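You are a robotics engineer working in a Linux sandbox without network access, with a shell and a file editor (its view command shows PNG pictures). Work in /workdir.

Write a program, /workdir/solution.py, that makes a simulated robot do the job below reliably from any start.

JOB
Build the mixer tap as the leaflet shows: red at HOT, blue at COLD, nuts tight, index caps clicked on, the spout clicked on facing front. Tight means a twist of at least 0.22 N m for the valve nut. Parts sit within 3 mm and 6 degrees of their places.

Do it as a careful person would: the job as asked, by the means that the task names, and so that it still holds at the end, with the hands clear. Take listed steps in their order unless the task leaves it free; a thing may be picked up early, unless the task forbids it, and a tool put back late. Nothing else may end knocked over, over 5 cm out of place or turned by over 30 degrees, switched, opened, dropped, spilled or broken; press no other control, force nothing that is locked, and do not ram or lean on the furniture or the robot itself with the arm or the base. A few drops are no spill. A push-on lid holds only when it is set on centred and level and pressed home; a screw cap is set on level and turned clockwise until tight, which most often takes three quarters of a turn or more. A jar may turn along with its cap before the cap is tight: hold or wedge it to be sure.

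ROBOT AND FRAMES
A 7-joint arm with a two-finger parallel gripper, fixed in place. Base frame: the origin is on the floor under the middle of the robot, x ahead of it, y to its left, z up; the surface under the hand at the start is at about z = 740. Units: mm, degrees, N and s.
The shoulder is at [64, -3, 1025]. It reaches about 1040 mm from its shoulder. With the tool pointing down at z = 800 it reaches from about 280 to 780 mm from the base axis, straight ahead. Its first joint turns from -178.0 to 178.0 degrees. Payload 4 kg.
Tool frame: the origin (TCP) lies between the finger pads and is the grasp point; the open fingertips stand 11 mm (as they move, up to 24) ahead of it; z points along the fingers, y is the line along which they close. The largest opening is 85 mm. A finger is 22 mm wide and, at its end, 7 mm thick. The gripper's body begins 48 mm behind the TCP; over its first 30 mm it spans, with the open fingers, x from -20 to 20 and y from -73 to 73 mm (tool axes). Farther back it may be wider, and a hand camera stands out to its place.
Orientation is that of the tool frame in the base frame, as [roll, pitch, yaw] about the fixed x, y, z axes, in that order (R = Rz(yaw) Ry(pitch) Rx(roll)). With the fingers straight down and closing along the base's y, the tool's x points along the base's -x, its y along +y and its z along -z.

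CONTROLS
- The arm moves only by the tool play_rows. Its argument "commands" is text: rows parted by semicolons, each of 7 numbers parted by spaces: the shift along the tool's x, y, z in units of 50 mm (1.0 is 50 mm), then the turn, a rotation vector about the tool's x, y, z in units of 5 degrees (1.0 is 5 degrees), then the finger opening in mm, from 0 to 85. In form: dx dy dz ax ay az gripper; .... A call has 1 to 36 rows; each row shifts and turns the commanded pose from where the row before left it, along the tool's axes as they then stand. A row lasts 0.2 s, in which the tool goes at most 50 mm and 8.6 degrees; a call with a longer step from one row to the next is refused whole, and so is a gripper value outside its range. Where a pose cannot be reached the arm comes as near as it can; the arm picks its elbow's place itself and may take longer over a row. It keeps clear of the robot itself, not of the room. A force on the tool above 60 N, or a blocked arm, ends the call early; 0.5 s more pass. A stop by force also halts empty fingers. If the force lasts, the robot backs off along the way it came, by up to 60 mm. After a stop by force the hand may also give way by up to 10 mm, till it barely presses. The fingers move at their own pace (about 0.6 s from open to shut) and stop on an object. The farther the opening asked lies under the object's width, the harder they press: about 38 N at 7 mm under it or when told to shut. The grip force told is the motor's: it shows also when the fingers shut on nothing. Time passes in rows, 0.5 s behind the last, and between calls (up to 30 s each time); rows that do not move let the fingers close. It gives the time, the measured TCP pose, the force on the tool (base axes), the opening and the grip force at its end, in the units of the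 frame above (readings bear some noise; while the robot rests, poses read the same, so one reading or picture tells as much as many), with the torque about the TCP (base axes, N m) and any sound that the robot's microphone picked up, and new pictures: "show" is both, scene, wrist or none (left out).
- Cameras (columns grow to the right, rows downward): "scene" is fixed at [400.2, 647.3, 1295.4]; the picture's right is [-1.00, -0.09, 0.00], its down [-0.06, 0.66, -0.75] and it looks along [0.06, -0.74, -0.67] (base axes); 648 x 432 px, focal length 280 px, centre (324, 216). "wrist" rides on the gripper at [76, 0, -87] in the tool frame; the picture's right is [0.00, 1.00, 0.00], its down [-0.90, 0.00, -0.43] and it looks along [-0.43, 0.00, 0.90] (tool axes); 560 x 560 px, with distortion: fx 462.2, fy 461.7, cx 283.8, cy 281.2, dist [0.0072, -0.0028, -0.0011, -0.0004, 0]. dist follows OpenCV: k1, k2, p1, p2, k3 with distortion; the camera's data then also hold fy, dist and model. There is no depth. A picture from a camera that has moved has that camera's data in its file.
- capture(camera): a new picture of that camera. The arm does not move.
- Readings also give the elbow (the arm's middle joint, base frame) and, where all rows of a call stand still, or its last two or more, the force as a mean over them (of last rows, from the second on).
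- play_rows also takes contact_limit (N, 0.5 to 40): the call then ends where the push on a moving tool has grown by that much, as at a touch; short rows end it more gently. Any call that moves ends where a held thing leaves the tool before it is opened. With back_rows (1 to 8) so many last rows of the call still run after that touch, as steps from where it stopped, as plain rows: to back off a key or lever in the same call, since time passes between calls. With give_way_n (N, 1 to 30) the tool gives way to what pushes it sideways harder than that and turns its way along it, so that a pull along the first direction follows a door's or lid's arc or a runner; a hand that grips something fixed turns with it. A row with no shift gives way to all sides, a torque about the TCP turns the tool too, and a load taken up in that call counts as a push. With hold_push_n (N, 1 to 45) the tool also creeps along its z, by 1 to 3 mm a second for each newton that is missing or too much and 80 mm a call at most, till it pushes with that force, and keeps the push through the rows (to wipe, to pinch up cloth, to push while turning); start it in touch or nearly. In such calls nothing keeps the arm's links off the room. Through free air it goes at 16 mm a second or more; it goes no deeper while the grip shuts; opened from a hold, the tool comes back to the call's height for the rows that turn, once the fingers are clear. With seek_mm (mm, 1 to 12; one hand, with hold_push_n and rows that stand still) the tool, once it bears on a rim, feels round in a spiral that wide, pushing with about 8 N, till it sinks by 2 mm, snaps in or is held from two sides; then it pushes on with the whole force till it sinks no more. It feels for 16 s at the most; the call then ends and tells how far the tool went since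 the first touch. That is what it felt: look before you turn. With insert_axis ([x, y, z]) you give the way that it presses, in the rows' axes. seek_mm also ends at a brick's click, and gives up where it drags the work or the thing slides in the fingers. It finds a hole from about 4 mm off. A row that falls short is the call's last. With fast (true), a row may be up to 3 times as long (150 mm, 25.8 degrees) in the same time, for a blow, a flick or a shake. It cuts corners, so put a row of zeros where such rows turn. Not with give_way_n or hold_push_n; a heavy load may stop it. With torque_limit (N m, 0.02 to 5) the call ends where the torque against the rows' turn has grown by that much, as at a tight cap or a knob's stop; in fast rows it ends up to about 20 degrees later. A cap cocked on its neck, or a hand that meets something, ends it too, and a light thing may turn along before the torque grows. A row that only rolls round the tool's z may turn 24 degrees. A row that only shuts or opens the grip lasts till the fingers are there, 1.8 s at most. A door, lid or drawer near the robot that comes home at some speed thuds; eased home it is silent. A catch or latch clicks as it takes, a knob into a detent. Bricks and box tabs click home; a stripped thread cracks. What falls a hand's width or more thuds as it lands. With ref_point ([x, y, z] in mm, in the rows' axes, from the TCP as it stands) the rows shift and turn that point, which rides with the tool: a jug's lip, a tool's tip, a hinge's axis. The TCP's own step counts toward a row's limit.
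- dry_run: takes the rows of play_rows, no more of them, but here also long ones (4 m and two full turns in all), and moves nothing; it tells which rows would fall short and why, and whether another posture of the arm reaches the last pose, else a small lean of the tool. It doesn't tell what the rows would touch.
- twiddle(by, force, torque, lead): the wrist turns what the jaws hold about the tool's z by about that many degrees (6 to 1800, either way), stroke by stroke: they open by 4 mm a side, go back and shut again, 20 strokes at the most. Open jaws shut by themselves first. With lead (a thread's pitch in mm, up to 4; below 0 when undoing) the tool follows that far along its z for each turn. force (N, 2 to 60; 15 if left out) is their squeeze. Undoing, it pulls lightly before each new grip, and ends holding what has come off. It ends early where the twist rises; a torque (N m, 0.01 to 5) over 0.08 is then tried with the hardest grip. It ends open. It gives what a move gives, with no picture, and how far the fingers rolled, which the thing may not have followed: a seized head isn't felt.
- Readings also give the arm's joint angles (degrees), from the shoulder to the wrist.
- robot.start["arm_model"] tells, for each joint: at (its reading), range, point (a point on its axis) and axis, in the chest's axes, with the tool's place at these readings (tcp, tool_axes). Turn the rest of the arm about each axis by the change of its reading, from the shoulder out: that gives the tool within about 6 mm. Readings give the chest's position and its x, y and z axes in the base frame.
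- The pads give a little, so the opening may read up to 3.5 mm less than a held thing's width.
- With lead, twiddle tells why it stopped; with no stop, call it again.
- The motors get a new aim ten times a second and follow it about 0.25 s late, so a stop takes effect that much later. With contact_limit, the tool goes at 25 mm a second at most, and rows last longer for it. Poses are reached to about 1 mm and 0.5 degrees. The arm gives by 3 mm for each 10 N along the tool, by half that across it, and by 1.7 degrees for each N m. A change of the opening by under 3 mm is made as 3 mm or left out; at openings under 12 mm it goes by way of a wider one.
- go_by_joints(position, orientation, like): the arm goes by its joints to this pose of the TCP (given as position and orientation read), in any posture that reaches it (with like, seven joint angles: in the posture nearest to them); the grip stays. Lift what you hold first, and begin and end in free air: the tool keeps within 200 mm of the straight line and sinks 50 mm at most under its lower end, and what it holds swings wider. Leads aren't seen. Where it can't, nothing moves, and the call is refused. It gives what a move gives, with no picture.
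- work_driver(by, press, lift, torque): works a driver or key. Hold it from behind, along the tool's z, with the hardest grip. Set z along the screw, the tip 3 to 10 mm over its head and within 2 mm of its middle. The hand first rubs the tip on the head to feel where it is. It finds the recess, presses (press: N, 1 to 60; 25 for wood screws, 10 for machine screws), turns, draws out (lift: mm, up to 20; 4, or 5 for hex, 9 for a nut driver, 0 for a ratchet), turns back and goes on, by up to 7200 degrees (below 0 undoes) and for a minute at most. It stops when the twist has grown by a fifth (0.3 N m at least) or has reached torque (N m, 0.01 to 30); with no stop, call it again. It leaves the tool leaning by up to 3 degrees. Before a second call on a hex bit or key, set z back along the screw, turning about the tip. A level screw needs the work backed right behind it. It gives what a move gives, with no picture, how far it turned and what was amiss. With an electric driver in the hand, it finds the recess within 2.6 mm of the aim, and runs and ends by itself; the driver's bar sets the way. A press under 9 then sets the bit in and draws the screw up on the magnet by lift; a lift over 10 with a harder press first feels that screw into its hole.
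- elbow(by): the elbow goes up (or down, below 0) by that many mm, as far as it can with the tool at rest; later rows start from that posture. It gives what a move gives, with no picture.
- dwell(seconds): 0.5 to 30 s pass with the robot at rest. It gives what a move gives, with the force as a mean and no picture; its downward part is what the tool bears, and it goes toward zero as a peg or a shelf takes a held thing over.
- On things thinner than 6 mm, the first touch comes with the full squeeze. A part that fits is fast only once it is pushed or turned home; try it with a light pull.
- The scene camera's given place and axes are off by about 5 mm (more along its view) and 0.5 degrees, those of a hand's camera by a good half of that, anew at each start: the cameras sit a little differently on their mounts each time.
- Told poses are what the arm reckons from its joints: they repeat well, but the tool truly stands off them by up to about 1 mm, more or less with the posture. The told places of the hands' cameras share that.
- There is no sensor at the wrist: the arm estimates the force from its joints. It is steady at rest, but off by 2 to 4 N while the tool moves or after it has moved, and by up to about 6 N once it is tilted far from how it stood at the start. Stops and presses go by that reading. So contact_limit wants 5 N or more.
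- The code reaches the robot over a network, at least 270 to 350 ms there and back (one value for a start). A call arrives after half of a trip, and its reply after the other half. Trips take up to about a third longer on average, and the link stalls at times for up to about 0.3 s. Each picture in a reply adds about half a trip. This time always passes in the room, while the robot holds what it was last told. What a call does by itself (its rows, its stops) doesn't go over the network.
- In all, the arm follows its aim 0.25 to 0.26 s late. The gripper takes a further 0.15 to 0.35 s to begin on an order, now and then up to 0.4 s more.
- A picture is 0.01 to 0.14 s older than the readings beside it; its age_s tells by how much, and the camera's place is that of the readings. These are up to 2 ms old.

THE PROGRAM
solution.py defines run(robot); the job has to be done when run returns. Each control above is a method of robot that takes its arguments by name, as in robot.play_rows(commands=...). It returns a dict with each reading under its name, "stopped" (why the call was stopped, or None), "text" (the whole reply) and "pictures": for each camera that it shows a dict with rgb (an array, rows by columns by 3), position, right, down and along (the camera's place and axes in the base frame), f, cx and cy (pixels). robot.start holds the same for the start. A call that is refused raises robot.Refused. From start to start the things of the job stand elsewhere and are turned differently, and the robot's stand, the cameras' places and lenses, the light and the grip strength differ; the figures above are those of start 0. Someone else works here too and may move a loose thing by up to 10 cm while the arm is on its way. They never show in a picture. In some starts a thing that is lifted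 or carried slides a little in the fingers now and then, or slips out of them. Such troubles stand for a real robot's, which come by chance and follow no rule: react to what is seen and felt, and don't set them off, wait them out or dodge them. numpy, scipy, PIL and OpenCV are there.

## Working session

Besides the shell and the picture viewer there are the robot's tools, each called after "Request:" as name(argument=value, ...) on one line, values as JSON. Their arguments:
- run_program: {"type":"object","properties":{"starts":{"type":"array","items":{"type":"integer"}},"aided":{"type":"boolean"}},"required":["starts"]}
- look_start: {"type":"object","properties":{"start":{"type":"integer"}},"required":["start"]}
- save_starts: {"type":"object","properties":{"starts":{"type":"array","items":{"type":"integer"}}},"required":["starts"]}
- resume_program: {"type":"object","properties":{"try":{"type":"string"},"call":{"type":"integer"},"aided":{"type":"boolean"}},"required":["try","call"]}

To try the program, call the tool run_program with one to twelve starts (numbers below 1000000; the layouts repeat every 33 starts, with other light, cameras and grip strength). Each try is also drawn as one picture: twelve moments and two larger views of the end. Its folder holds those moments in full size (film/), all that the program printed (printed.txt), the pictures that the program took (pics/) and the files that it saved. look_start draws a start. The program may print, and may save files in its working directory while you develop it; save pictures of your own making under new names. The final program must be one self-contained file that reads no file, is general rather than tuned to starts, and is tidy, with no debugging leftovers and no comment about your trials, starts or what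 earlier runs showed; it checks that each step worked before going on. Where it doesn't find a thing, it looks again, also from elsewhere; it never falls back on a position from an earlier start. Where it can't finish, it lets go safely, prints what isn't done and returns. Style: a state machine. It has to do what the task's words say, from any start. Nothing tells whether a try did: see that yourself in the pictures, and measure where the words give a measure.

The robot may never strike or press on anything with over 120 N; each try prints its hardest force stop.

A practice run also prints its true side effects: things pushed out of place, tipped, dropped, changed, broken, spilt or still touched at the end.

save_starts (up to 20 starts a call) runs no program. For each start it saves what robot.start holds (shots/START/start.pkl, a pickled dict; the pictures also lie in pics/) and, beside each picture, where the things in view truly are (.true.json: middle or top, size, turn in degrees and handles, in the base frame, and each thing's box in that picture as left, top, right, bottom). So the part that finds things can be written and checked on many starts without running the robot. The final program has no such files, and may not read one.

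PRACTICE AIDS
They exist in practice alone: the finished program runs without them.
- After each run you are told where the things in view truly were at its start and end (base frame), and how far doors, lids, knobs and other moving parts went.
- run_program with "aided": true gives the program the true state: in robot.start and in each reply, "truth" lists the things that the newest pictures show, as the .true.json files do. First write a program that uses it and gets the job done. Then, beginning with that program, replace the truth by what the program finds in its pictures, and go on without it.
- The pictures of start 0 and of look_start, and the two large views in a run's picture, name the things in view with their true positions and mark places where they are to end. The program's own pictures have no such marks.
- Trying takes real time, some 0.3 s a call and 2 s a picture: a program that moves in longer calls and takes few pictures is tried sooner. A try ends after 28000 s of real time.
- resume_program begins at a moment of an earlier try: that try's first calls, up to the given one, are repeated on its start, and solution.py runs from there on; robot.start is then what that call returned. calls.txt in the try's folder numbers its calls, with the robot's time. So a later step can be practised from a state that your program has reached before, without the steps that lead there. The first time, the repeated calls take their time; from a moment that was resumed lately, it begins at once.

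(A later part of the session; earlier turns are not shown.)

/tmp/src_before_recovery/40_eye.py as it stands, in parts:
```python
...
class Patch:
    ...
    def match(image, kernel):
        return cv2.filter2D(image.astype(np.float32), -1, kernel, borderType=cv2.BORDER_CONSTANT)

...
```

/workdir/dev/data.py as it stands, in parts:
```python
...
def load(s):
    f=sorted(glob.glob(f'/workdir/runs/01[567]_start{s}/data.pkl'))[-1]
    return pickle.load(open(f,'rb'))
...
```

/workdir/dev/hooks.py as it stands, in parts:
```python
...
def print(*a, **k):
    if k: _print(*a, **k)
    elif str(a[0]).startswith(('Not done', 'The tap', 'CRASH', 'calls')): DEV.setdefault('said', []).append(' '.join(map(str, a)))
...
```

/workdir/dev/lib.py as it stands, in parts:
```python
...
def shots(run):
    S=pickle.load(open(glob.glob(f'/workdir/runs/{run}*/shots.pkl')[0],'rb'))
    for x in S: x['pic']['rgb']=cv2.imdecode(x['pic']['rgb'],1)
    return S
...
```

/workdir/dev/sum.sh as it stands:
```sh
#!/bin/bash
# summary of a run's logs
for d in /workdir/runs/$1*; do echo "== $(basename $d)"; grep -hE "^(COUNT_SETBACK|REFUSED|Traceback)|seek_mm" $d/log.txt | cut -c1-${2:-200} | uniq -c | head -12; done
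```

```bash
cd /workdir && dev/sum.sh 031 160; for s in 127 129; do echo == $s; grep -nE "^(FIT|AIM|ADVANCE|CHECK_HANDLE|INJECT|SETBACK|RELEASE) ?(cross|twist|red index|blue index)|   twist|TRUE cross handle" runs/031_start$s/log.txt | cut -c1-150; done
```

```text
== 031_start120
      1 REFUSED go_by_joints it found no way there; nothing moved
      1 COUNT_SETBACK cross handle cold it was let go
      1 REFUSED go_by_joints it found no way there; nothing moved
      1 COUNT_SETBACK bearing ring middle it was let go
      1 REFUSED go_by_joints it found no way there; nothing moved
      1 COUNT_SETBACK spout collar middle it slipped out of the fingers
      1 REFUSED go_by_joints it found no way there; nothing moved
      1 COUNT_SETBACK spout collar middle it slipped out of the fingers
      1 REFUSED go_by_joints it found no way there; nothing moved
      1 COUNT_SETBACK spout collar middle it was let go
      2 REFUSED go_by_joints it found no way there; nothing moved
      1 COUNT_SETBACK spout middle it was let go
== 031_start122
      1 COUNT_SETBACK blue valve cold it was let go
      1 COUNT_SETBACK blue valve cold it lies at a tilt of 90 degrees
      1 COUNT_SETBACK blue valve cold it lies at a tilt of 100 degrees
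      1 REFUSED go_by_joints it found no way there; nothing moved
      1 COUNT_SETBACK cross handle cold it was let go
      1 COUNT_SETBACK red index cap hot it was let go
      1 COUNT_SETBACK red index cap hot it lies at a tilt of 87 degrees
      1 REFUSED go_by_joints it found no way there; nothing moved
      1 COUNT_SETBACK blue index cap cold it was let go
      1 COUNT_SETBACK blue index cap cold it lies at a tilt of 180 degrees
      1 COUNT_SETBACK blue index cap cold it lies at a tilt of 88 degrees
      1 REFUSED go_by_joints it found no way there; nothing moved
== 031_start126
      4 COUNT_SETBACK cross handle cold the fingers closed to 23 mm, not on it
      1 COUNT_SETBACK cross handle cold it was let go
      8 COUNT_SETBACK cross handle cold the fingers closed to 23 mm, not on it
== 031_start127
      1 REFUSED go_by_joints it found no way there; nothing moved
      1 COUNT_SETBACK valve shroud hot it was let go
      1 COUNT_SETBACK blue index cap cold it was let go
      1 COUNT_SETBACK blue index cap cold it lies at a tilt of 180 degrees
      1 REFUSED go_by_joints it found no way there; nothing moved
      1 COUNT_SETBACK blue index cap cold it lies at a tilt of 85 degrees
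      1 COUNT_SETBACK spout middle it was let go
      2 COUNT_SETBACK spout middle it lies at a tilt of 92 degrees
      1 REFUSED go_by_joints it found no way there; nothing moved
== 031_start128
      1 COUNT_SETBACK red valve hot it was let go
     12 COUNT_SETBACK red valve hot it is nowhere to be seen
== 031_start129
      1 COUNT_SETBACK blue valve cold it was let go
      1 COUNT_SETBACK blue valve cold it lies at a tilt of 89 degrees
      1 COUNT_SETBACK blue valve cold it lies at a tilt of 98 degrees
      1 COUNT_SETBACK valve shroud cold it was let go
      1 COUNT_SETBACK cross handle hot it was let go
      1 COUNT_SETBACK blue index cap cold it was let go
      1 COUNT_SETBACK blue index cap cold it lies at a tilt of 180 degrees
      1 REFUSED go_by_joints it found no way there; nothing moved
      1 COUNT_SETBACK blue index cap cold it lies at a tilt of 88 degrees
      1 REFUSED go_by_joints it found no way there; nothing moved
      1 COUNT_SETBACK bearing ring middle it was let go
      1 COUNT_SETBACK spout collar middle it was let go
== 127
466:      TRUE cross handle [851.0, -189.0, 795.0] yaw 125.0 tilt 4 [782.0, 809.0]
472:FIT cross handle hot
474:      TRUE cross handle [600.0, 159.0, 887.0] yaw 180.0 tilt 5 [874.0, 901.0]
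478:RELEASE cross handle hot
488:CHECK_HANDLE cross handle hot
490:      TRUE cross handle [601.0, 160.0, 836.0] yaw 179.0 tilt 0 [826.0, 847.0]
492:ADVANCE cross handle hot
493:   twist -1.8
507:      TRUE cross handle [699.0, 463.0, 795.0] yaw 115.0 tilt 3 [782.0, 807.0]
513:FIT cross handle cold
515:      TRUE cross handle [602.0, -21.0, 887.0] yaw 180.0 tilt 3 [874.0, 899.0]
519:RELEASE cross handle cold
529:CHECK_HANDLE cross handle cold
531:      TRUE cross handle [600.0, -20.0, 836.0] yaw -179.0 tilt 0 [826.0, 847.0]
533:ADVANCE cross handle cold
534:   twist 1.0
555:FIT red index cap hot
561:RELEASE red index cap hot
570:ADVANCE red index cap hot
592:INJECT blue index cap [568.9, -74.9, 858.7]
593:SETBACK blue index cap cold it was let go
742:FIT blue index cap cold
748:RELEASE blue index cap cold
757:ADVANCE blue index cap cold
974:   twist 0.6
999:   twist 0.2
== 129
606:      TRUE cross handle [642.0, 361.0, 795.0] yaw 166.0 tilt 0 [784.0, 806.0]
614:INJECT cross handle [615.5, 260.5, 823.6]
615:SETBACK cross handle hot it was let go
616:      TRUE cross handle [619.0, 248.0, 750.0] yaw 158.0 tilt 0 [740.0, 761.0]
681:      TRUE cross handle [364.0, -47.0, 795.0] yaw -114.0 tilt 0 [785.0, 806.0]
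687:FIT cross handle hot
689:      TRUE cross handle [601.0, 159.0, 885.0] yaw -90.0 tilt 0 [875.0, 896.0]
692:INJECT twist -1.7
695:RELEASE cross handle hot
704:CHECK_HANDLE cross handle hot
706:      TRUE cross handle [601.0, 160.0, 836.0] yaw -92.0 tilt 0 [826.0, 847.0]
708:ADVANCE cross handle hot
709:   twist -1.9
724:      TRUE cross handle [618.0, 249.0, 796.0] yaw 157.0 tilt 9 [779.0, 813.0]
730:FIT cross handle cold
732:      TRUE cross handle [599.0, -20.0, 885.0] yaw -180.0 tilt 9 [868.0, 902.0]
736:RELEASE cross handle cold
746:CHECK_HANDLE cross handle cold
748:      TRUE cross handle [601.0, -21.0, 836.0] yaw -177.0 tilt 0 [826.0, 847.0]
750:AIM cross handle cold
751:   twist 3.3
765:CHECK_HANDLE cross handle cold
768:ADVANCE cross handle cold
769:   twist 0.4
790:FIT red index cap hot
796:RELEASE red index cap hot
805:ADVANCE red index cap hot
827:INJECT blue index cap [543.4, -84.9, 847.5]
828:SETBACK blue index cap cold it was let go
988:FIT blue index cap cold
994:RELEASE blue index cap cold
1003:ADVANCE blue index cap cold
```

```bash
cd /workdir && export OMP_NUM_THREADS=1 OPENBLAS_NUM_THREADS=1 && cat > /tmp/a.py <<'E'
import pickle,sys,numpy as np
for r in sys.argv[1:]:
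    S=pickle.load(open(f'/workdir/runs/{r}/shots.pkl','rb')); last={}
    for x in S:
        for t in x['truth'] or []:
            if t['name']=='cross handle' and abs(t['centre'][2]-836)<2:
                k=round(t['centre'][1]/40)
                if k not in last or abs(last[k][0]-t['yaw'])>1: print(r,x['n'],x['state'],x['step'],t['centre'],t['yaw'],'last seen',last.get(k))
                last[k]=(t['yaw'],x['n'])
E
python /tmp/a.py 031_start127 031_start129; grep -c REFUSED runs/028*/log.txt | head -12
```

```text
031_start127 378 check_handle 6 [601.0, 160.0, 836.0] 179.0 last seen None
031_start127 404 check_handle 7 [600.0, -20.0, 836.0] -179.0 last seen None
031_start127 635 setback 12 [600.0, -20.0, 836.0] 168.0 last seen (-179.0, 620)
031_start129 548 check_handle 6 [601.0, 160.0, 836.0] -92.0 last seen None
031_start129 575 check_handle 7 [601.0, -21.0, 836.0] -177.0 last seen None
031_start129 589 check_handle 7 [600.0, -21.0, 836.0] -180.0 last seen (-177.0, 575)
031_start129 951 setback 12 [600.0, -21.0, 836.0] -165.0 last seen (-180.0, 946)
runs/028_start100/log.txt:1
runs/028_start101/log.txt:0
runs/028_start102/log.txt:0
runs/028_start103/log.txt:0
runs/028_start104/log.txt:0
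runs/028_start105/log.txt:0
runs/028_start106/log.txt:0
runs/028_start107/log.txt:0
runs/028_start108/log.txt:0
runs/028_start109/log.txt:0
runs/028_start110/log.txt:0
runs/028_start99/log.txt:3
```

```bash
cd /workdir && grep -n -m3 -B22 -A2 "^SETBACK cross handle cold the fingers" runs/031_start126/log.txt | cut -c1-200 | head -60; echo; grep -n -A12 "^INJECT" runs/031_start128/log.txt | cut -c1-200; grep -n "TRUE red valve" runs/031_start128/log.txt
```

```text
414-CHECK cross handle hot
415-   #319 play t719  aim [600.0, 108.7, 929.1] at [600.1, 108.8, 929.1] [-179.8, 0.0, 44.7] F [-0.4, 1.1, -0.2] T [-0.02, 0.02, -0.04] g 15.7 q3 0 
416-   #320 play t721 {'contact_limit': 10.0} aim [600.0, 108.7, 929.1] at [599.9, 109.0, 883.7] [-179.8, 0.1, 44.7] F [-0.9, 0.5, 1.8] T [0.01, -0.09, 0.06] g 15.7 q3 0 
417-   #321 play t724 {'contact_limit': 10.0} aim [600.0, 108.7, 883.7] at [600.0, 108.5, 871.3] [-179.8, 0.1, 44.7] F [-1.4, 0.2, 1.8] T [-0.03, -0.1, 0.06] g 15.7 q3 0 stopped in row 11: TOUCH
418-   #322 play t727  aim [600.0, 108.7, 871.3] at [599.7, 108.6, 929.3] [-179.8, 0.0, 44.7] F [-0.1, 0.3, -0.6] T [-0.04, -0.01, 0.05] g 15.9 q3 -0 
419-CHECK_HANDLE cross handle hot
420-   #323 play t728  aim [600.0, 108.7, 929.6] at [599.6, 108.6, 929.0] [-179.8, 0.0, 44.7] F [-0.1, 0.4, -0.6] T [-0.04, 0.01, 0.04] g 46.7 q3 -0 
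421-      TRUE cross handle [600.0, 109.0, 836.0] yaw -90.0 tilt 0 [826.0, 847.0]
422-   #324 capture 44
423-ADVANCE cross handle hot
424-   twist -0.2
425-CHOOSE cross handle cold
426-APPROACH cross handle cold part [908.4, -247.5, 740.0] yaw 37 lean 30 head 352
427-   #325 play t730  aim [600.0, 108.7, 929.6] at [599.6, 108.6, 929.0] [-179.8, 0.0, 44.7] F [0.0, 0.3, -0.6] T [-0.05, 0.0, 0.05] g 46.7 q3 -0 
428-   #326 play t732 {'contact_limit': 14.0} aim [600.0, 108.7, 929.6] at [600.1, 108.7, 959.8] [-179.8, 0.0, 44.7] F [-0.9, 0.3, -0.7] T [0.1, 0.01, -0.13] g 46.7 q3 -0 
429-   #327 go_b t735  aim [859.8, -240.8, 960.0] at [859.7, -241.4, 959.9] [180.0, -30.0, -7.9] F [-1.4, 1.4, 0.3] T [0.04, -0.18, -0.19] g 46.7 q3 1 
430-   #328 play t742 {'contact_limit': 14.0} aim [859.8, -240.8, 960.0] at [860.0, -241.1, 835.4] [179.9, -30.0, -7.9] F [-0.8, -0.1, 1.8] T [0.14, 0.11, -0.09] g 46.7 q3 -0 
431-   #329 capture 45
432-GRASP cross handle cold part [906.9, -247.1, 740.0] yaw 35 lean 30 head 350
433-   #330 play t744 {'contact_limit': 14.0} aim [859.8, -240.8, 835.6] at [873.3, -240.9, 809.2] [179.9, -29.9, -10.1] F [-0.1, 0.7, 1.1] T [-0.15, 0.15, -0.01] g 46.7 q3 2 
434-   #331 play t747 {'contact_limit': 14.0} aim [873.3, -241.0, 809.6] at [895.4, -244.6, 769.8] [179.9, -29.9, -10.0] F [-1.9, 1.3, 0.1] T [-0.11, -0.25, -0.15] g 46.7 q3 2 
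435-   #332 play t749  aim [895.4, -245.0, 770.6] at [896.7, -245.0, 775.6] [-180.0, -30.5, -10.0] F [-1.8, 0.4, 3.8] T [0.03, -0.3, -0.05] g 22.9 q3 2 
436:SETBACK cross handle cold the fingers closed to 23 mm, not on it
437-COUNT_SETBACK cross handle cold the fingers closed to 23 mm, not on it
438-WITHDRAW cross handle cold
--
472-   #364 go_b t803  aim [414.6, 196.4, 1052.5] at [414.7, 197.0, 1051.9] [-180.0, -43.4, 28.9] F [-0.5, 0.1, 0.4] T [0.05, 0.0, -0.15] g 85.3 q3 -1 
473-   #365 capture 59
474-EXAMINE cross handle cold
475-   suspects [([901.7, -247.3, 750.7], 0, 0.08), ([902.3, -247.9, 750.5], 0, 0.0)]
476-   #366 play t818  aim [414.6, 196.4, 1052.5] at [414.7, 196.6, 1052.2] [-179.9, -43.4, 28.8] F [-0.6, 0.1, 0.5] T [0.05, 0.02, -0.15] g 85.3 q3 -1 
477-   #367 go_b t823  aim [863.4, -159.8, 869.2] at [863.9, -159.6, 868.5] [179.8, -52.2, -66.0] F [-3.1, 0.8, 0.1] T [-0.03, -0.2, 0.64] g 85.3 q3 -1 
478-   #368 capture 60
479-   #369 play t828 {'contact_limit': 14.0} aim [863.4, -159.8, 869.2] at [863.0, -159.9, 945.0] [179.8, -52.2, -66.0] F [-1.4, 1.8, -1.0] T [-0.07, -0.35, 0.26] g 85.3 q3 -2 
480-   #370 go_b t833  aim [795.5, -187.3, 834.4] at [796.1, -187.0, 833.9] [-177.8, -13.8, -13.8] F [-1.3, 1.1, 1.6] T [-0.17, -0.01, -0.07] g 85.3 q3 -1 
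481-   #371 go_b t839  aim [814.2, -285.5, 945.0] at [814.5, -285.5, 944.7] [179.9, -52.4, 23.6] F [-1.3, 0.9, -0.1] T [0.0, -0.02, -0.38] g 85.3 q3 -2 
482-   #372 play t843 {'contact_limit': 14.0} aim [814.2, -285.5, 945.0] at [814.7, -285.8, 869.0] [-180.0, -52.3, 23.5] F [-2.2, 0.8, 0.9] T [-0.08, -0.02, -0.29] g 85.3 q3 -5 
483-   #373 capture 61
484-CHOOSE cross handle cold
485-APPROACH cross handle cold part [901.6, -247.1, 740.0] yaw 125 lean 30 head 350
486-   #374 play t846  aim [814.2, -285.5, 869.2] at [814.8, -285.8, 869.1] [179.9, -52.3, 23.5] F [-2.2, 0.8, 1.0] T [-0.08, -0.01, -0.29] g 47.3 q3 -5 
487-   #375 go_b t852  aim [853.3, -238.2, 870.0] at [853.2, -238.3, 869.7] [-179.8, -29.9, -10.5] F [-1.4, 0.2, 0.1] T [0.05, -0.16, 0.04] g 47.3 q3 -0 
488-   #376 play t854 {'contact_limit': 14.0} aim [853.3, -238.2, 870.0] at [853.5, -238.7, 835.2] [-179.8, -29.9, -10.5] F [-1.4, -0.2, 1.9] T [0.11, -0.01, 0.02] g 47.3 q3 -1 
489-   #377 capture 62
490-GRASP cross handle cold part [901.5, -246.9, 740.0] yaw 32 lean 30 head 347
491-   #378 play t857 {'contact_limit': 14.0} aim [853.3, -238.2, 835.6] at [868.5, -238.2, 809.2] [-179.9, -30.1, -13.5] F [-0.8, 1.4, 0.5] T [-0.1, -0.14, -0.12] g 47.3 q3 2 
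492-   #379 play t860 {'contact_limit': 14.0} aim [868.3, -238.9, 809.6] at [889.6, -244.3, 770.0] [-179.9, -30.1, -13.5] F [-2.2, 0.3, 2.0] T [0.01, -0.09, 0.06] g 47.3 q3 2 
493-   #380 play t862  aim [890.2, -244.2, 770.6] at [891.9, -244.3, 775.1] [-180.0, -30.5, -13.4] F [-1.0, 0.7, 3.4] T [0.0, -0.27, -0.01] g 22.9 q3 2 
494:SETBACK cross handle cold the fingers closed to 23 mm, not on it
495-COUNT_SETBACK cross handle cold the fingers closed to 23 mm, not on it
496-WITHDRAW cross handle cold
--
558-   #440 go_b t956  aim [460.7, 227.9, 1079.2] at [461.4, 227.4, 1080.0] [179.9, -25.3, 29.5] F [-0.3, 0.6, -0.4] T [-0.04, -0.03, -0.2] g 85.3 q3 -2 
559-   #441 capture 90
560-EXAMINE cross handle cold
561-   suspects [([897.0, -247.3, 750.9], 0, 0.04), ([896.3, -248.8, 750.5], 0, 0.0)]
562-   #442 play t982  aim [460.7, 227.9, 1079.2] at [461.4, 227.2, 1079.6] [179.9, -25.3, 29.5] F [-0.5, 0.6, -0.6] T [-0.07, -0.03, -0.23] g 85.3 q3 -2 
563-   #443 go_b t988  aim [858.8, -159.8, 869.3] at [859.2, -160.1, 869.3] [-180.0, -52.4, -66.4] F [-1.4, 1.0, -0.2] T [0.0, -0.17, 0.37] g 85.3 q3 -1 
564-   #444 capture 91
565-   #445 play t993 {'contact_limit': 14.0} aim [858.8, -159.8, 869.3] at [859.0, -160.1, 945.2] [-179.9, -52.4, -66.5] F [-1.9, 0.5, -1.3] T [-0.1, -0.25, 0.35] g 85.3 q3 -2 

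81:INJECT red valve [519.7, -8.2, 861.6]
82-SETBACK red valve hot it was let go
83-      TRUE red valve [599.0, -546.0, 751.0] yaw -39.0 tilt 90 [738.0, 764.0]
84-   #70 capture 27
85-      TRUE red valve [619.0, -561.0, 751.0] yaw -39.0 tilt 90 [736.0, 767.0]
86-   #71 capture 28
87-COUNT_SETBACK red valve hot it was let go
88-WITHDRAW red valve hot
89-   #72 play t143  aim [512.0, -6.8, 913.3] at [512.4, -7.0, 913.4] [179.0, -8.0, -2.5] F [-0.1, 0.0, 0.9] T [0.09, -0.12, -0.04] g 24.1 q3 0 
90-   #73 play t145  aim [512.0, -6.8, 913.3] at [505.0, -5.6, 962.9] [178.9, -8.0, -2.5] F [-0.6, 0.3, -0.8] T [0.14, -0.21, -0.02] g 24.1 q3 0 
91-SEARCH red valve hot
92-   #74 play t147  aim [505.2, -5.6, 962.8] at [505.0, -5.6, 962.7] [179.0, -7.9, -2.5] F [-0.6, 0.3, -0.7] T [0.15, -0.2, -0.02] g 85.3 q3 0 
93-   #75 go_b t150  aim [446.3, 376.4, 1078.8] at [445.7, 376.5, 1079.2] [179.8, -25.4, 44.2] F [-0.2, 0.8, -0.4] T [0.12, 0.03, -0.1] g 85.3 q3 -1 
74:      TRUE red valve [505.0, -20.0, 816.0] yaw -130.0 tilt 0 [785.0, 847.0]
83:      TRUE red valve [599.0, -546.0, 751.0] yaw -39.0 tilt 90 [738.0, 764.0]
85:      TRUE red valve [619.0, -561.0, 751.0] yaw -39.0 tilt 90 [736.0, 767.0]
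94:      TRUE red valve [629.0, -569.0, 751.0] yaw 141.0 tilt 90 [736.0, 766.0]
```

```bash
cd /workdir && cat > /tmp/a.py <<'E'
import re,glob
rows=[]
for f in sorted(glob.glob('/workdir/runs/02[2-9]*/log.txt')+glob.glob('/workdir/runs/03*/log.txt')):
    L=open(f).read().split('\n')
    for i,l in enumerate(L):
        m=re.match(r'GRASP (.*) (hot|cold|middle) part (\[.*\]) yaw \S+ lean (\S+)',l)
        if m and abs(float(m[4]))>=12:
            j=i+1; gs=[]
            while L[j].startswith(' '): gs+=re.findall(r' g (\S+)',L[j]); j+=1
            ih=[x for x in L[j:j+25] if 'INHAND' in x]
            rows.append((m[1],float(m[4]),f.split('/')[3],m[3],gs[-1],L[j][:8],[re.sub(r'.*(\[.*\]) (tilt \S+).*',r'\1 \2',x) for x in ih]))
seen={}
for r in sorted(rows):
    k=(r[0],r[1],r[5]); seen[k]=seen.get(k,0)+1
    if (r[0]=='cross handle' and seen[k]<5) or r[5]!='CARRY '+r[0][:2] and seen[k]<3 or r[1]>=25 and seen[k]<3: print(*r)
print({k:v for k,v in seen.items() if k[1]>=20})
E
python /tmp/a.py
```

```text
bearing ring 12.0 023_start84 [759.3, 349.3, 740.0] 85.2 DROP bea []
bearing ring 30.0 028_start103 [814.6, 428.6, 740.0] 34.8 CARRY be []
blue valve 25.0 022_start70 [867.5, -263.6, 740.0] 9.9 CARRY bl ['[0.4, -0.3, 0.1] tilt 0']
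blue valve 25.0 028_start103 [867.9, -263.5, 740.0] 10.0 CARRY bl []
cross handle -15.0 025_start94 [699.4, 463.7, 740.0] 33.6 CARRY cr ['[0.8, 0.2, -0.1] tilt 4']
cross handle -15.0 031_start127 [699.4, 464.7, 740.0] 33.6 CARRY cr ['[1.6, 0.4, -0.3] tilt 3', '[1.6, -0.3, -0.0] tilt 3']
cross handle 12.0 025_start97 [780.6, -282.4, 740.0] 33.1 CARRY cr ['[-0.8, -0.2, -0.3] tilt 3']
cross handle 16.0 024_start89 [843.0, -158.7, 740.0] 33.6 CARRY cr ['[-1.0, 0.1, -0.6] tilt 3']
cross handle 16.0 025_start94 [852.0, -189.3, 740.0] 33.6 CARRY cr ['[-1.4, 0.6, -0.9] tilt 3', '[-1.7, -0.1, -1.1] tilt 3']
cross handle 16.0 029_start155 [841.9, -158.2, 740.0] 33.1 CARRY cr ['[-1.5, -0.6, -0.3] tilt 6', '[-1.1, 0.1, -0.6] tilt 6']
cross handle 16.0 031_start122 [842.7, -158.8, 740.0] 33.5 CARRY cr ['[-1.3, -0.6, -1.6] tilt 2']
cross handle 20.0 022_start79 [688.6, -534.8, 740.0] 32.4 CARRY cr ['[-1.8, -1.2, -2.2] tilt 0', '[-2.1, -0.3, -1.9] tilt 0']
cross handle 20.0 025_start93 [862.6, -160.5, 740.0] 33.6 CARRY cr ['[-1.9, 0.5, -0.3] tilt 5', '[-1.5, -0.7, -0.4] tilt 5']
cross handle 20.0 029_start112 [687.8, -532.4, 740.0] 33.6 CARRY cr ['[-1.9, -0.8, 1.4] tilt 9', '[-1.1, -0.6, 1.0] tilt 8']
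cross handle 20.0 029_start112 [688.6, -533.5, 740.0] 17.3 SETBACK  []
cross handle 25.0 025_start93 [883.3, -247.7, 740.0] 34.0 CARRY cr ['[-2.1, -0.3, 0.6] tilt 8']
cross handle 25.0 025_start93 [887.0, -248.2, 740.0] 22.8 SETBACK  []
cross handle 25.0 025_start93 [891.6, -248.5, 740.0] 22.8 SETBACK  []
cross handle 25.0 031_start126 [886.9, -245.2, 740.0] 33.1 CARRY cr ['[-1.4, 0.8, -0.5] tilt 8']
cross handle 25.0 031_start126 [891.4, -245.8, 740.0] 22.9 SETBACK  []
cross handle 25.0 031_start129 [619.4, 246.4, 740.0] 33.7 CARRY cr ['[-2.7, -0.0, 0.9] tilt 9', '[-1.9, 0.1, 0.4] tilt 9']
cross handle 30.0 025_start93 [896.9, -247.8, 740.0] 22.8 SETBACK  []
cross handle 30.0 025_start93 [901.8, -247.9, 740.0] 22.8 SETBACK  []
cross handle 30.0 025_start93 [907.4, -247.1, 740.0] 22.8 SETBACK  []
cross handle 30.0 031_start126 [877.4, -304.2, 740.0] 22.9 SETBACK  []
cross handle 35.0 031_start126 [894.2, -300.3, 740.0] 22.9 SETBACK  []
cross handle 35.0 031_start126 [900.4, -298.1, 740.0] 22.9 SETBACK  []
cross handle 35.0 031_start126 [907.3, -297.0, 740.0] 22.9 SETBACK  []
cross handle 35.0 031_start126 [913.8, -295.3, 740.0] 22.9 SETBACK  []
red valve 30.0 027_start98 [106.6, -683.6, 740.0] 9.9 CARRY re ['[0.2, 0.5, 0.2] tilt 0']
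spout 40.0 022_start71 [677.8, -57.0, 752.0] 19.8 CARRY sp []
spout 40.0 022_start72 [0.3, -673.6, 752.0] 19.6 CARRY sp []
spout 50.0 023_start76 [671.3, -101.5, 752.0] 84.9 DROP spo []
spout 50.0 023_start78 [675.9, -105.0, 752.0] 85.2 DROP spo []
spout collar 25.0 030_start124 [906.8, -45.9, 740.0] 10.4 SETBACK  []
spout collar 25.0 030_start124 [906.8, -82.2, 740.0] 0.0 SETBACK  []
spout collar 30.0 024_start91 [909.2, -92.6, 740.0] 44.0 CARRY sp ['[0.6, -0.2, 0.2] tilt 0']
spout collar 30.0 029_start114 [911.7, -224.4, 740.0] 42.8 CARRY sp ['[0.2, -0.4, -0.2] tilt 0', '[-0.3, -0.3, 0.4] tilt 0']
spout collar 35.0 030_start124 [901.0, -58.7, 740.0] 0.0 SETBACK  []
spout collar 40.0 022_start79 [786.6, -572.0, 740.0] 44.0 CARRY sp ['[-0.3, -1.1, 0.5] tilt 0', '[-0.3, -0.7, -0.3] tilt 0']
spout collar 40.0 029_start112 [786.7, -570.4, 740.0] 43.9 CARRY sp ['[0.7, -0.8, 0.5] tilt 0', '[-0.7, -0.7, -0.1] tilt 0']
valve shroud 12.0 023_start83 [827.4, -98.6, 740.0] 14.1 PROBLEM  []
valve shroud 12.0 023_start85 [843.3, -95.4, 740.0] 85.3 DROP val []
valve shroud 12.0 027_start118 [842.3, -95.0, 740.0] 0.0 SETBACK  []
valve shroud 16.0 023_start84 [808.4, -307.0, 740.0] 84.8 DROP val []
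{('bearing ring', 30.0, 'CARRY be'): 1, ('blue valve', 20.0, 'CARRY bl'): 2, ('blue valve', 25.0, 'CARRY bl'): 2, ('cross handle', 20.0, 'CARRY cr'): 3, ('cross handle', 20.0, 'SETBACK '): 1, ('cross handle', 25.0, 'CARRY cr'): 3, ('cross handle', 25.0, 'SETBACK '): 3, ('cross handle', 30.0, 'SETBACK '): 9, ('cross handle', 35.0, 'SETBACK '): 5, ('red valve', 30.0, 'CARRY re'): 1, ('spout', 40.0, 'CARRY sp'): 45, ('spout', 50.0, 'DROP spo'): 7, ('spout collar', 25.0, 'SETBACK '): 3, ('spout collar', 30.0, 'CARRY sp'): 2, ('spout collar', 35.0, 'SETBACK '): 1, ('spout collar', 40.0, 'CARRY sp'): 2}
```

```bash
cd /workdir && cat src/46_outline.py | sed -n 1,120p; python - <<'E'
import json,glob
xs=[]
for s in range(33):
    f=glob.glob(f'/workdir/shots/{s}/pics/*scene.true.json')
    if not f: continue
    T=json.load(open(f[0])); T=T if isinstance(T,list) else T.get('things',T)
    for t in T:
        c=t.get('centre') or t.get('middle')
        if c and 'handle' in t['name']: xs.append((round(((c[0]-64)**2+(c[1]+3)**2)**.5),s))
print(sorted(xs)[::-1][:15])
E
```

```text
# ---------------------------------------------------------------- parts in any posture

SPACING = 3.0   # between the points of an outline
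MIRROR = 0.71   # the sides of a shiny bar that lies mirror the bench, so it seems thinner by this much
# An outline is a table of points: place, tangent, two normals of which one must face the camera by
# the given cosine, that cosine, the sideways offset of a silhouette, and whether it is a spot of colour.


def circle(height, radius, facing, side=0, least=0.0, y=0.0, painted=0):
    """A level circle that shows from above (facing 1) or below (-1) and, with `side`, on its near half."""
    angles = np.linspace(0, 2 * np.pi, int(2 * np.pi * radius / SPACING) + 1, endpoint=False)
    return [(radius * c, y + radius * s, height, -s, c, 0, 0, 0, facing, side * c, side * s, 0, least, 0, painted)
            for c, s in zip(np.cos(angles), np.sin(angles))]


def rod(start, end, radius):
    """The two silhouette lines of a round bar."""
    start, end = np.array(start, float), np.array(end, float)
    n = int(np.ceil(np.linalg.norm(end - start) / SPACING))
    return [(*(start + (end - start) * (k + 0.5) / n), *unit(end - start), *[0] * 6, -1, offset, 0)
            for k in range(n) for offset in {radius, -radius}]


def chain(path, radius):
    return [point for a, b in zip(path, path[1:]) for point in rod(a, b, radius)]


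def barrel(foot, top, radius, y=0.0):
    return (rod((0, y, foot), (0, y, top), radius)
            + circle(foot, radius, -1, 1, y=y) + circle(top, radius, 1, 1, y=y))


def cup(radius, height, hole, mouth, *inside):
    """A round part with a hole in its top and a mouth below; `inside` is a circle that shows through that."""
    return (barrel(0, height, radius) + circle(height, hole, 1, least=0.2) + circle(0, mouth, -1, least=0.2)
            + (circle(*inside, -1, least=0.6) if inside else []))


def spout_outline(radius=TUBE):
    path = [(0, 0, 38), *map(on_arch, np.linspace(0, 180, 32))]
    return barrel(0, 34, 14.5) + barrel(77, 100, 11.3, 2 * ARCH) + chain(path, radius)


def outline(kind):
    if kind in (RED_VALVE, BLUE_VALVE):
        return (barrel(0, 20, 11) + rod((0, 0, 22), (0, 0, 62), 4.6) + circle(62, 4.6, 1, 1)
                + circle(6, 11, 0, 1, 0.2) + circle(14, 11, 0, 1, 0.2) + circle(17, 11, 0, 1, 0.4, painted=1))
    if kind.colour:
        return (cup(9.5, 12, 0, 5.9, 9, 5.9) + rod((0, 0, 0), (0, 0, 11), MIRROR * 9.5)
                + circle(13, 7.8, 2, 1, 0.75, painted=1) + circle(14.4, 3, 2, 1, 0.75, painted=1))
    if kind is HANDLE:
        arms = [np.array([[r, 0, ARM_HEIGHT] for r in (13, 20, 23, 26)]) @ about_z(a) for a in (0, 90, 180, 270)]
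        return cup(11.4, 21, 5.3, 6.9) + [point for a, b, c, d in arms for point in rod(a, b, 3.7) + rod(c, d, 4.7)]
    if kind is SPOUT:
        return spout_outline(MIRROR * TUBE)
    return cup(*{NUT: (20.6, 16, 5.5, 17.9, 11.5, 6.5), SHROUD: (24.9, 26, 5.7, 22.5, 22, 5.5),
                 RING: (17.6, 9, 10.8, 10.8), COLLAR: (22, 14, 10.9, 18.3, 10, 11.5)}[kind])


@dataclass
class Fallen:
    """A part in any posture: the middle of its foot and its axes."""
    kind: Kind
    foot: np.ndarray
    axes: np.ndarray
    score: float = 0.0

    @classmethod
    def like(cls, thing):
        return cls(thing.kind, thing.place, about_z(thing.yaw))

    @property
    def tilt(self):
        return float(np.degrees(np.arccos(np.clip(self.axes[2, 2], -1, 1))))

    def flipped(self):
        return Fallen(self.kind, self.foot + self.kind.height * self.axes[:, 2], self.axes @ about_y(180), self.score)

    @property
    def spots(self):
        return self.foot + np.array(outline(self.kind))[:, :3] @ self.axes.T

    @property
    def waist(self):
        return self.foot + self.kind.waist * self.axes[:, 2]


class Matcher:
    """Scores poses of an outline by how well it lies along the edges in some views."""

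    def __init__(self, points, views, colour=""):
        self.points, self.views = np.array(points, np.float32), views
        self.fields = [np.dstack([*edge_field(view.light, view.clear, 0.025),
                                  tinted(view.light, colour) * view.clear, view.clear]) for view in views]
        self.blurred = {}

    def score(self, places, axes, blur):
        """Edges found, less a toll on those looked for, as a share of the outline; edges are blurred in mm."""
        table, total = self.points, 0
        if blur not in self.blurred:
            sigmas = [blur * view.lens[0, 0] / (view.position[2] - BENCH) for view in self.views]
            self.blurred[blur] = [cv2.GaussianBlur(field, (0, 0), sigma) * np.float32([np.hypot(1, sigma)] * 2 + [1, 1])
                                  for field, sigma in zip(self.fields, sigmas)]
        for view, field in zip(self.views, self.blurred[blur]):
            eye = np.einsum("mi,mij->mj", view.position - places, axes).astype(np.float32)
            to_picture = (view.lens @ view.axes @ axes).astype(np.float32).transpose(0, 2, 1)
            rays = table[:, :3] - eye[:, None]
            if table[:, 13].any():
                rays += table[:, 13:14] * unit(np.cross(table[:, 3:6], rays))
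            local, ahead = rays @ to_picture, table[:, 3:6] @ to_picture
            pixels = local[..., :2] / np.maximum(local[..., 2:], 1)
            u, v = np.moveaxis(ahead[..., :2] - pixels * ahead[..., 2:], -1, 0) / np.float32(view.lens[0, 0])
            cosine, sine, tint, clear = np.moveaxis(view.sample(field, pixels), -1, 0)
            length = np.hypot(u, v) + 1e-6
            found = np.where(table[:, 14], 2.5 * tint - 0.5 * clear, ((v * v - u * u) * cosine - 2 * u * v * sine) / length)
            facing = np.maximum(unit(eye) @ table[:, 6:9].T, unit(eye) @ table[:, 9:12].T) > table[:, 12]
            total = total + np.mean(facing * (found - 0.25 * length * clear), axis=1)
        return total / len(self.views)
[(877, 27), (820, 13), (809, 28), (793, 23), (788, 28), (768, 31), (750, 6), (743, 1), (735, 16), (727, 29), (724, 31), (718, 4), (707, 12), (699, 13), (687, 18)]
```

View /workdir/runs/031_start128/film.png

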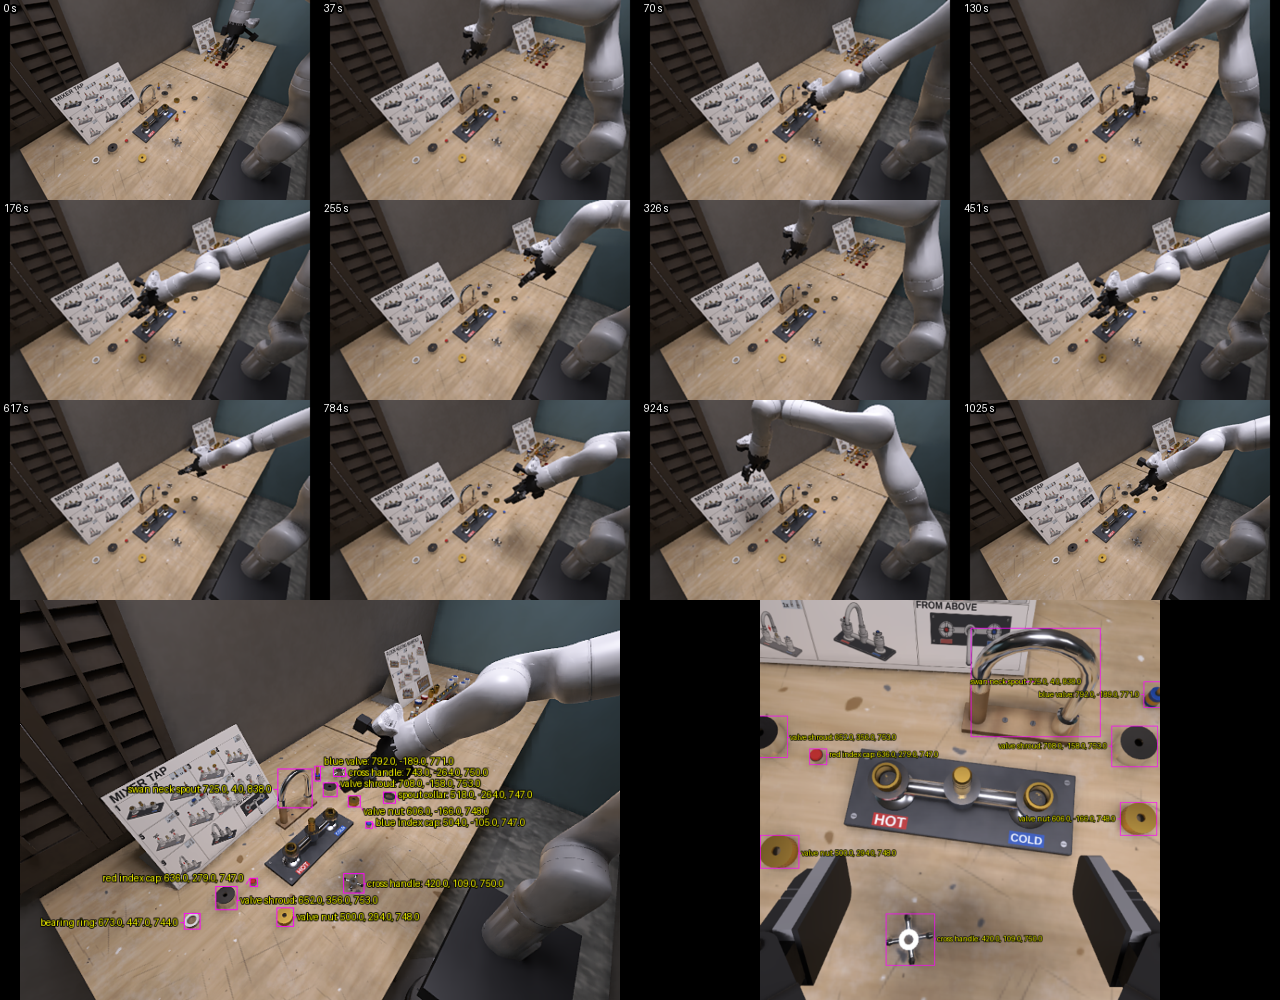

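```bash
cd /workdir && cat src/45_find.py | sed -n 1,140p; sed -n 120,240p src/46_outline.py
```

```text
# ---------------------------------------------------------------- finding things in pictures

SURE = 0.42     # least score of a sighting


def part_scores(patch, kind, foot=0.0):
    """How well each cell of a patch shows a part of this kind standing upright: 0 to 1."""
    cues = [patch.rims([rim]) for rim in kind.level_rims(foot)]
    top = foot + kind.rims[0][0]
    if kind is HANDLE:
        cues = [(cues[0] + cues[1]) / 2, np.minimum(6 * np.abs(patch.spokes(foot + ARM_HEIGHT, 14, 24)), 1)]
    elif kind in (RED_VALVE, BLUE_VALVE):
        cues.append(np.minimum(1.4 * patch.tint(kind.colour, top, 6.5, 9.5), 1))
    elif kind.colour:
        cues.append(patch.tint(kind.colour, top, 0, 6) ** 3 * (1 - 4 * patch.tint(kind.colour, top, 11.5, 13)))
    else:
        cues = [cues[0] * (0.6 + 0.4 * cues[1])]
    return np.prod(np.maximum(cues, 0), axis=0) ** (1 / len(cues))


def strongest(things):
    """Of things that claim the same spot, only the best seen is kept."""
    kept = []
    for thing in sorted(things, key=lambda t: -t.score):
        if all(apart(thing.place, k.place) > 0.75 * (thing.kind.shape[0][0] + k.kind.shape[0][0]) for k in kept):
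            kept.append(thing)
    return kept


def find_parts(view, half):
    """The small parts that stand on the bench in a view, each to about a millimetre."""
    patch = Patch(view, view.middle(), half)
    found = strongest([Thing(place, 0.0, kind, score) for kind in SMALL_KINDS
                       for score, _, place in patch.peaks(part_scores(patch, kind), SURE)])
    for part in found:
        if part.kind is HANDLE:
            part.yaw = handle_yaw(view, part.place)
    return found


def find_again(view, part):
    """The part near where it was, measured on its rims, or None. Here a faint sight of it is enough."""
    patch = Patch(view, part.place, 55)
    for _, _, place in patch.peaks(part_scores(patch, part.kind), 0.55 * SURE):
        if apart(place, part.place) < 20:
            place = locate(view, Thing(place), part.kind.level_rims())
            return Thing(place, handle_yaw(view, place) if part.kind is HANDLE else 0.0)
    return None


def handle_yaw(view, foot):
    spokes = Patch(view, foot, 30).spokes(foot[2] - BENCH + ARM_HEIGHT, 14, 24)
    return float(np.degrees(np.angle(spokes[30, 30])) / 4)


def locate(view, thing, rims, spread=(3, 3, 0.01)):
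    """The thing's place, refined on its rims."""
    points, outward = rim_points(rims)
    points, outward = thing.point(points), outward @ about_z(thing.yaw).T
    return thing.place + adjust([view], lambda x, _: (points + x, outward), np.zeros(3), spread)[0]


def find_sockets(view):
    patch = Patch(view, view.middle(), 340)
    return [place for _, _, place in patch.peaks(patch.rims(SOCKET_RIMS), 0.45)[:4]]


def plate_between(first, second):
    """The plate that two sockets would stand on, its front towards the robot."""
    middle, across = (first + second) / 2, bearing(first - second) + 90
    return Thing(middle, wrap(across - bearing(middle), 180) + bearing(middle))


def hot_side(view, tap):
    """The side of the red label (+1 left, -1 right), or None if the two labels do not show."""
    for hot in (1, -1):
        shares = []
        for colour, side in (("red", hot), ("blue", -hot)):
            label = tap.point([(LABEL[0] + x, side * SOCKET_Y + y, LABEL[1])
                               for x in range(-8, 9, 2) for y in range(-18, 19, 2)])
            shares.append(tinted(view.sample(view.light, view.project(label)), colour).mean())
        if np.mean(shares) > 0.17:
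            return hot
    return None


def find_leaflet(views, tap):
    """The middle of the leaflet's lower edge and the way it leans, or None. Paper is greyer than wood."""
    front = tap.point([(x, y, 0) for x in range(-200, -70, 10) for y in range(-200, 201, 10)])
    maps = []
    for view in views:
        warmth = cv2.blur(view.light[..., 0] - view.light[..., 2], (5, 5))
        maps.append((warmth, view.project(front)))
    wood = np.median(np.concatenate([view.sample(warmth, pixels)[view.sample(view.clear, pixels) > 0]
                                     for view, (warmth, pixels) in zip(views, maps)]))
    paper = [np.clip((wood - 0.14 - warmth) / 0.06, -1, 1) * view.clear for view, (warmth, _) in zip(views, maps)]
    half = LEAFLET_WIDTH / 2
    outline = ([((LEAFLET_SLOPE * 15, y, 15), (-15, y, 0)) for y in np.linspace(15 - half, half - 15, 12)]
               + [((LEAFLET_SLOPE * z, side * (half - 12), z), (LEAFLET_SLOPE * z, side * (half + 12), z))
                  for side in (-1, 1) for z in (15, 40, 65, 90)])
    inside, outside = np.array(outline, float).transpose(1, 0, 2)

    def best_fit(xs, ys, yaws):
        places = tap.point([(x, y, 0) for x in xs for y in ys])
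        fits = []
        for yaw in yaws:
            within, without = (places[:, None] + points @ about_z(yaw).T for points in (inside, outside))
            score = sum((view.sample(image, view.project(within)) - view.sample(image, view.project(without)))
                        .mean(1) for view, image in zip(views, paper))
            near = score >= score.max() - 0.03
            fits.append(Thing(places[near].mean(0), yaw, score=score.max()))
        return max(fits, key=lambda thing: thing.score)

    rough = best_fit(np.arange(0, 420, 14), np.arange(-600, 601, 14), tap.yaw + np.arange(-30, 31, 4))
    x, y, _ = tap.local(rough.place)
    steps = np.arange(-21, 22, 3)
    leaflet = best_fit(x + steps, y + steps, rough.yaw + np.arange(-4, 4.1, 1))
    return leaflet if leaflet.score > 1 else None


def calibrate(views, tap):
    """Fits the camera's mount and the tap's place together. Returns the mount, the tap and the fit's share."""
    points, outward = rim_points(BODY_RIMS)

    def model(x, view):
        view.remount(x[4:])
        rotation = about_z(x[3])
        return points @ rotation.T + x[:3], outward @ rotation.T

    x, share = adjust(views, model, [*tap.place, tap.yaw] + [0] * 6, [3, 3, 1, 1, 3, 3, 3, 0.3, 0.3, 0.3],
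                      (7, 6, 5, 4, 3, 2, 1.5, 1, 0.7))
    return x[4:], Thing(x[:3], x[3]), share
        return total / len(self.views)

    def best(self, places, axes, count):
        """The poses that score best on blurred edges."""
        scores = [self.score(places[k:k + 1000], axes[k:k + 1000], 2) for k in range(0, len(places), 1000)]
        return [(places[k], axes[k]) for k in np.argsort(-np.concatenate(scores))[:count]]

    def lowest(self, axes):
        """How far the outline reaches below its origin."""
        return -(axes[..., 2, :] @ self.points[:, :3].T).min(-1)

    def polish(self, poses, spread):
        """Improves each pose by random steps that shrink; `spread` is three shifts and three turns."""
        random, middle = np.random.default_rng(0), self.points[:, :3].mean(0)
        places, axes = map(np.array, zip(*poses))
        for blur, scale in zip(np.repeat([2, 1, 0.3], 6), np.geomspace(1.2, 0.08, 18)):
            shape = len(places), 32, 6
            steps = random.normal(size=shape) * spread * scale * (random.random(shape) < 0.6)
            steps[:, 0] = 0
            turns = Rotation.from_rotvec(steps[..., 3:].reshape(-1, 3), degrees=True).as_matrix()
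            turned = turns.reshape(-1, 32, 3, 3) @ axes[:, None]
            moved = (places + axes @ middle)[:, None] + steps[..., :3] - turned @ middle
            scores = self.score(moved.reshape(-1, 3), turned.reshape(-1, 3, 3), blur).reshape(-1, 32)
            scores -= 0.02 * np.maximum(BENCH - 1.5 + self.lowest(turned) - moved[..., 2], 0)
            best = np.arange(len(places)), scores.argmax(1)
            places, axes = moved[best], turned[best]
        return list(zip(scores[best], zip(places, axes)))


def find_pose(kind, views, near, guesses=()):
    """The pose of a part that covers about this place and rests in any way on the bench or the plate."""
    matcher, random = Matcher(outline(kind), views, kind.colour), np.random.default_rng(0)
    spots, fits, spout = matcher.points[:, :3], [], kind is SPOUT
    swing = 1.2 if spout else 2.7       # the turn that moves the outline by a millimetre

    def seeds(tilt, scatter, n):
        angles = np.column_stack([random.uniform(0, 360, n), random.normal(tilt, scatter, n),
                                  random.normal(180 * (np.arange(n) % 2), scatter if spout else 360)])
        axes = Rotation.from_euler("ZYZ", angles, degrees=True).as_matrix()
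        anchors = random.choice(spots, n) * (1 if spout else random.random((n, 1)) ** [1, 1, 0])
        places = near + random.normal(0, 5, (n, 3)) - np.einsum("mij,mj->mi", axes, anchors)
        places[:, 2] = BENCH + PLATE_HEIGHT * (random.random(n) < 0.33) + matcher.lowest(axes)
        return matcher.best(places, axes, 12 if n > 10000 else 6)

    def askew(poses, spread):
        """Free fits, which have to be clearly better than those in a plain resting posture."""
        return [(score - (0.045 if spout else 0.025), pose)
                for score, pose in matcher.polish(poses, np.repeat([spread, swing * spread], 3))]

    def best():
        return max(fits, key=lambda fit: fit[0])

    for tilt, scatter, n in [(91.7, 0, 20000)] if spout else [(0, 0, 1500), (180, 0, 1500), (92, 2, 15000)]:
        fits += matcher.polish(seeds(tilt, scatter, n), [3, 3, 0.1 + 0.4 * spout, scatter, scatter, 3 * swing])
    free = seeds(90, 15, 20000) if spout else seeds(90, 50, 12000)
    fits += askew([*free, *(pose for _, pose in fits[::3]), *guesses], 3)
    again = Fallen(kind, *best()[1]) if spout else Fallen(kind, *best()[1]).flipped()
    fits += askew([(again.foot, again.axes)] * 3, 1.5)
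    return Fallen(kind, *best()[1], best()[0])


def fit_upright(points, views, things, spread):
    """The best of these upright poses of an outline, improved within a spread of shift, height and yaw."""
    matcher = Matcher(points, views)
    poses = matcher.best(*map(np.array, zip(*((thing.place, about_z(thing.yaw)) for thing in things))), 4)
    score, (place, axes) = max(matcher.polish(poses, [spread[0], spread[0], spread[1], 0, 0, spread[2]]),
                               key=lambda fit: fit[0])
    return Thing(place, bearing(axes[:, 0]), SPOUT, score)


def stand_outline():
    """The spout and the board that it stands on, from the spout's foot."""
    corners = [(-25, -25, 0), (25, -25, 0), (25, 145, 0), (-25, 145, 0), (-25, -25, 0)]
    return spout_outline() + circle(1, 3.7, 1, y=40) + circle(1, 3.7, 1, y=80) + chain(corners, 0)


def spout_on_stand(views, guess):
    """The spout on its stand near a guess, or None. Its y axis points to the outlet."""
    spout = fit_upright(stand_outline(), views, [guess], (1.5, 0, 0.5))
    return spout if spout.score > 0.06 else None


def find_stand(views, tap):
    """The spout on its stand behind the tap, or None."""
    places = tap.point([(x, y, STAND_HEIGHT) for x in range(80, 260, 4) for y in range(-300, 301, 4)])
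    things = [Thing(place, tap.yaw + side) for place in places for side in (0, 180)]
    return spout_on_stand(views, fit_upright(stand_outline()[::3], views, things, (2, 0, 1)))


def fit_leaflet(views, rough):
    """The leaflet's place, refined on its edges."""
    corners = [(LEAFLET_SLOPE * z, side * LEAFLET_WIDTH / 2, z) for side, z in ((-1, 120), (-1, 0), (1, 0), (1, 120))]
    things = [Thing(rough.point([x, y, 0]), rough.yaw + yaw)
              for x in range(-12, 13, 2) for y in range(-15, 16, 3) for yaw in np.arange(-3, 3.1, 0.5)]
    return fit_upright(chain(corners, 0), views, things, (1.5, 0, 0.4))


def find_changes(views, earlier, grid):
    """The places, on a grid of points, where the views show edges that earlier ones do not; best first."""
    def contrast(light):
        return np.linalg.norm(np.dstack([cv2.Sobel(light, cv2.CV_32F, *order, scale=1 / 8)
                                         for order in ((1, 0), (0, 1))]), axis=-1)

    total, count = 0, 0.5
    for view, before in zip(views, earlier):
        corners = view.middle() + [(x, y, 0) for x in (-200, 200) for y in (-200, 200)]
        warp = cv2.getPerspectiveTransform(*(np.float32(v.project(corners)) for v in (before, view)))
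        known, clear = (cv2.warpPerspective(image, warp, view.size) for image in (contrast(before.light), before.clear))
        new = np.clip((contrast(view.light) - 1.3 * cv2.dilate(known, np.ones((3, 3), np.uint8))) / 0.05 - 0.4, 0, 1)
        clear = np.float32(clear * view.clear)
        total = total + view.sample(cv2.GaussianBlur(new * clear, (0, 0), 10), view.project(grid))
        count = count + view.sample(cv2.GaussianBlur(clear, (0, 0), 10), view.project(grid))
    change = total / count
    peaks = (change > 0.09) & (change == cv2.dilate(change, np.ones((15, 15), np.uint8)))
    return grid[peaks][np.argsort(-change[peaks])]
```

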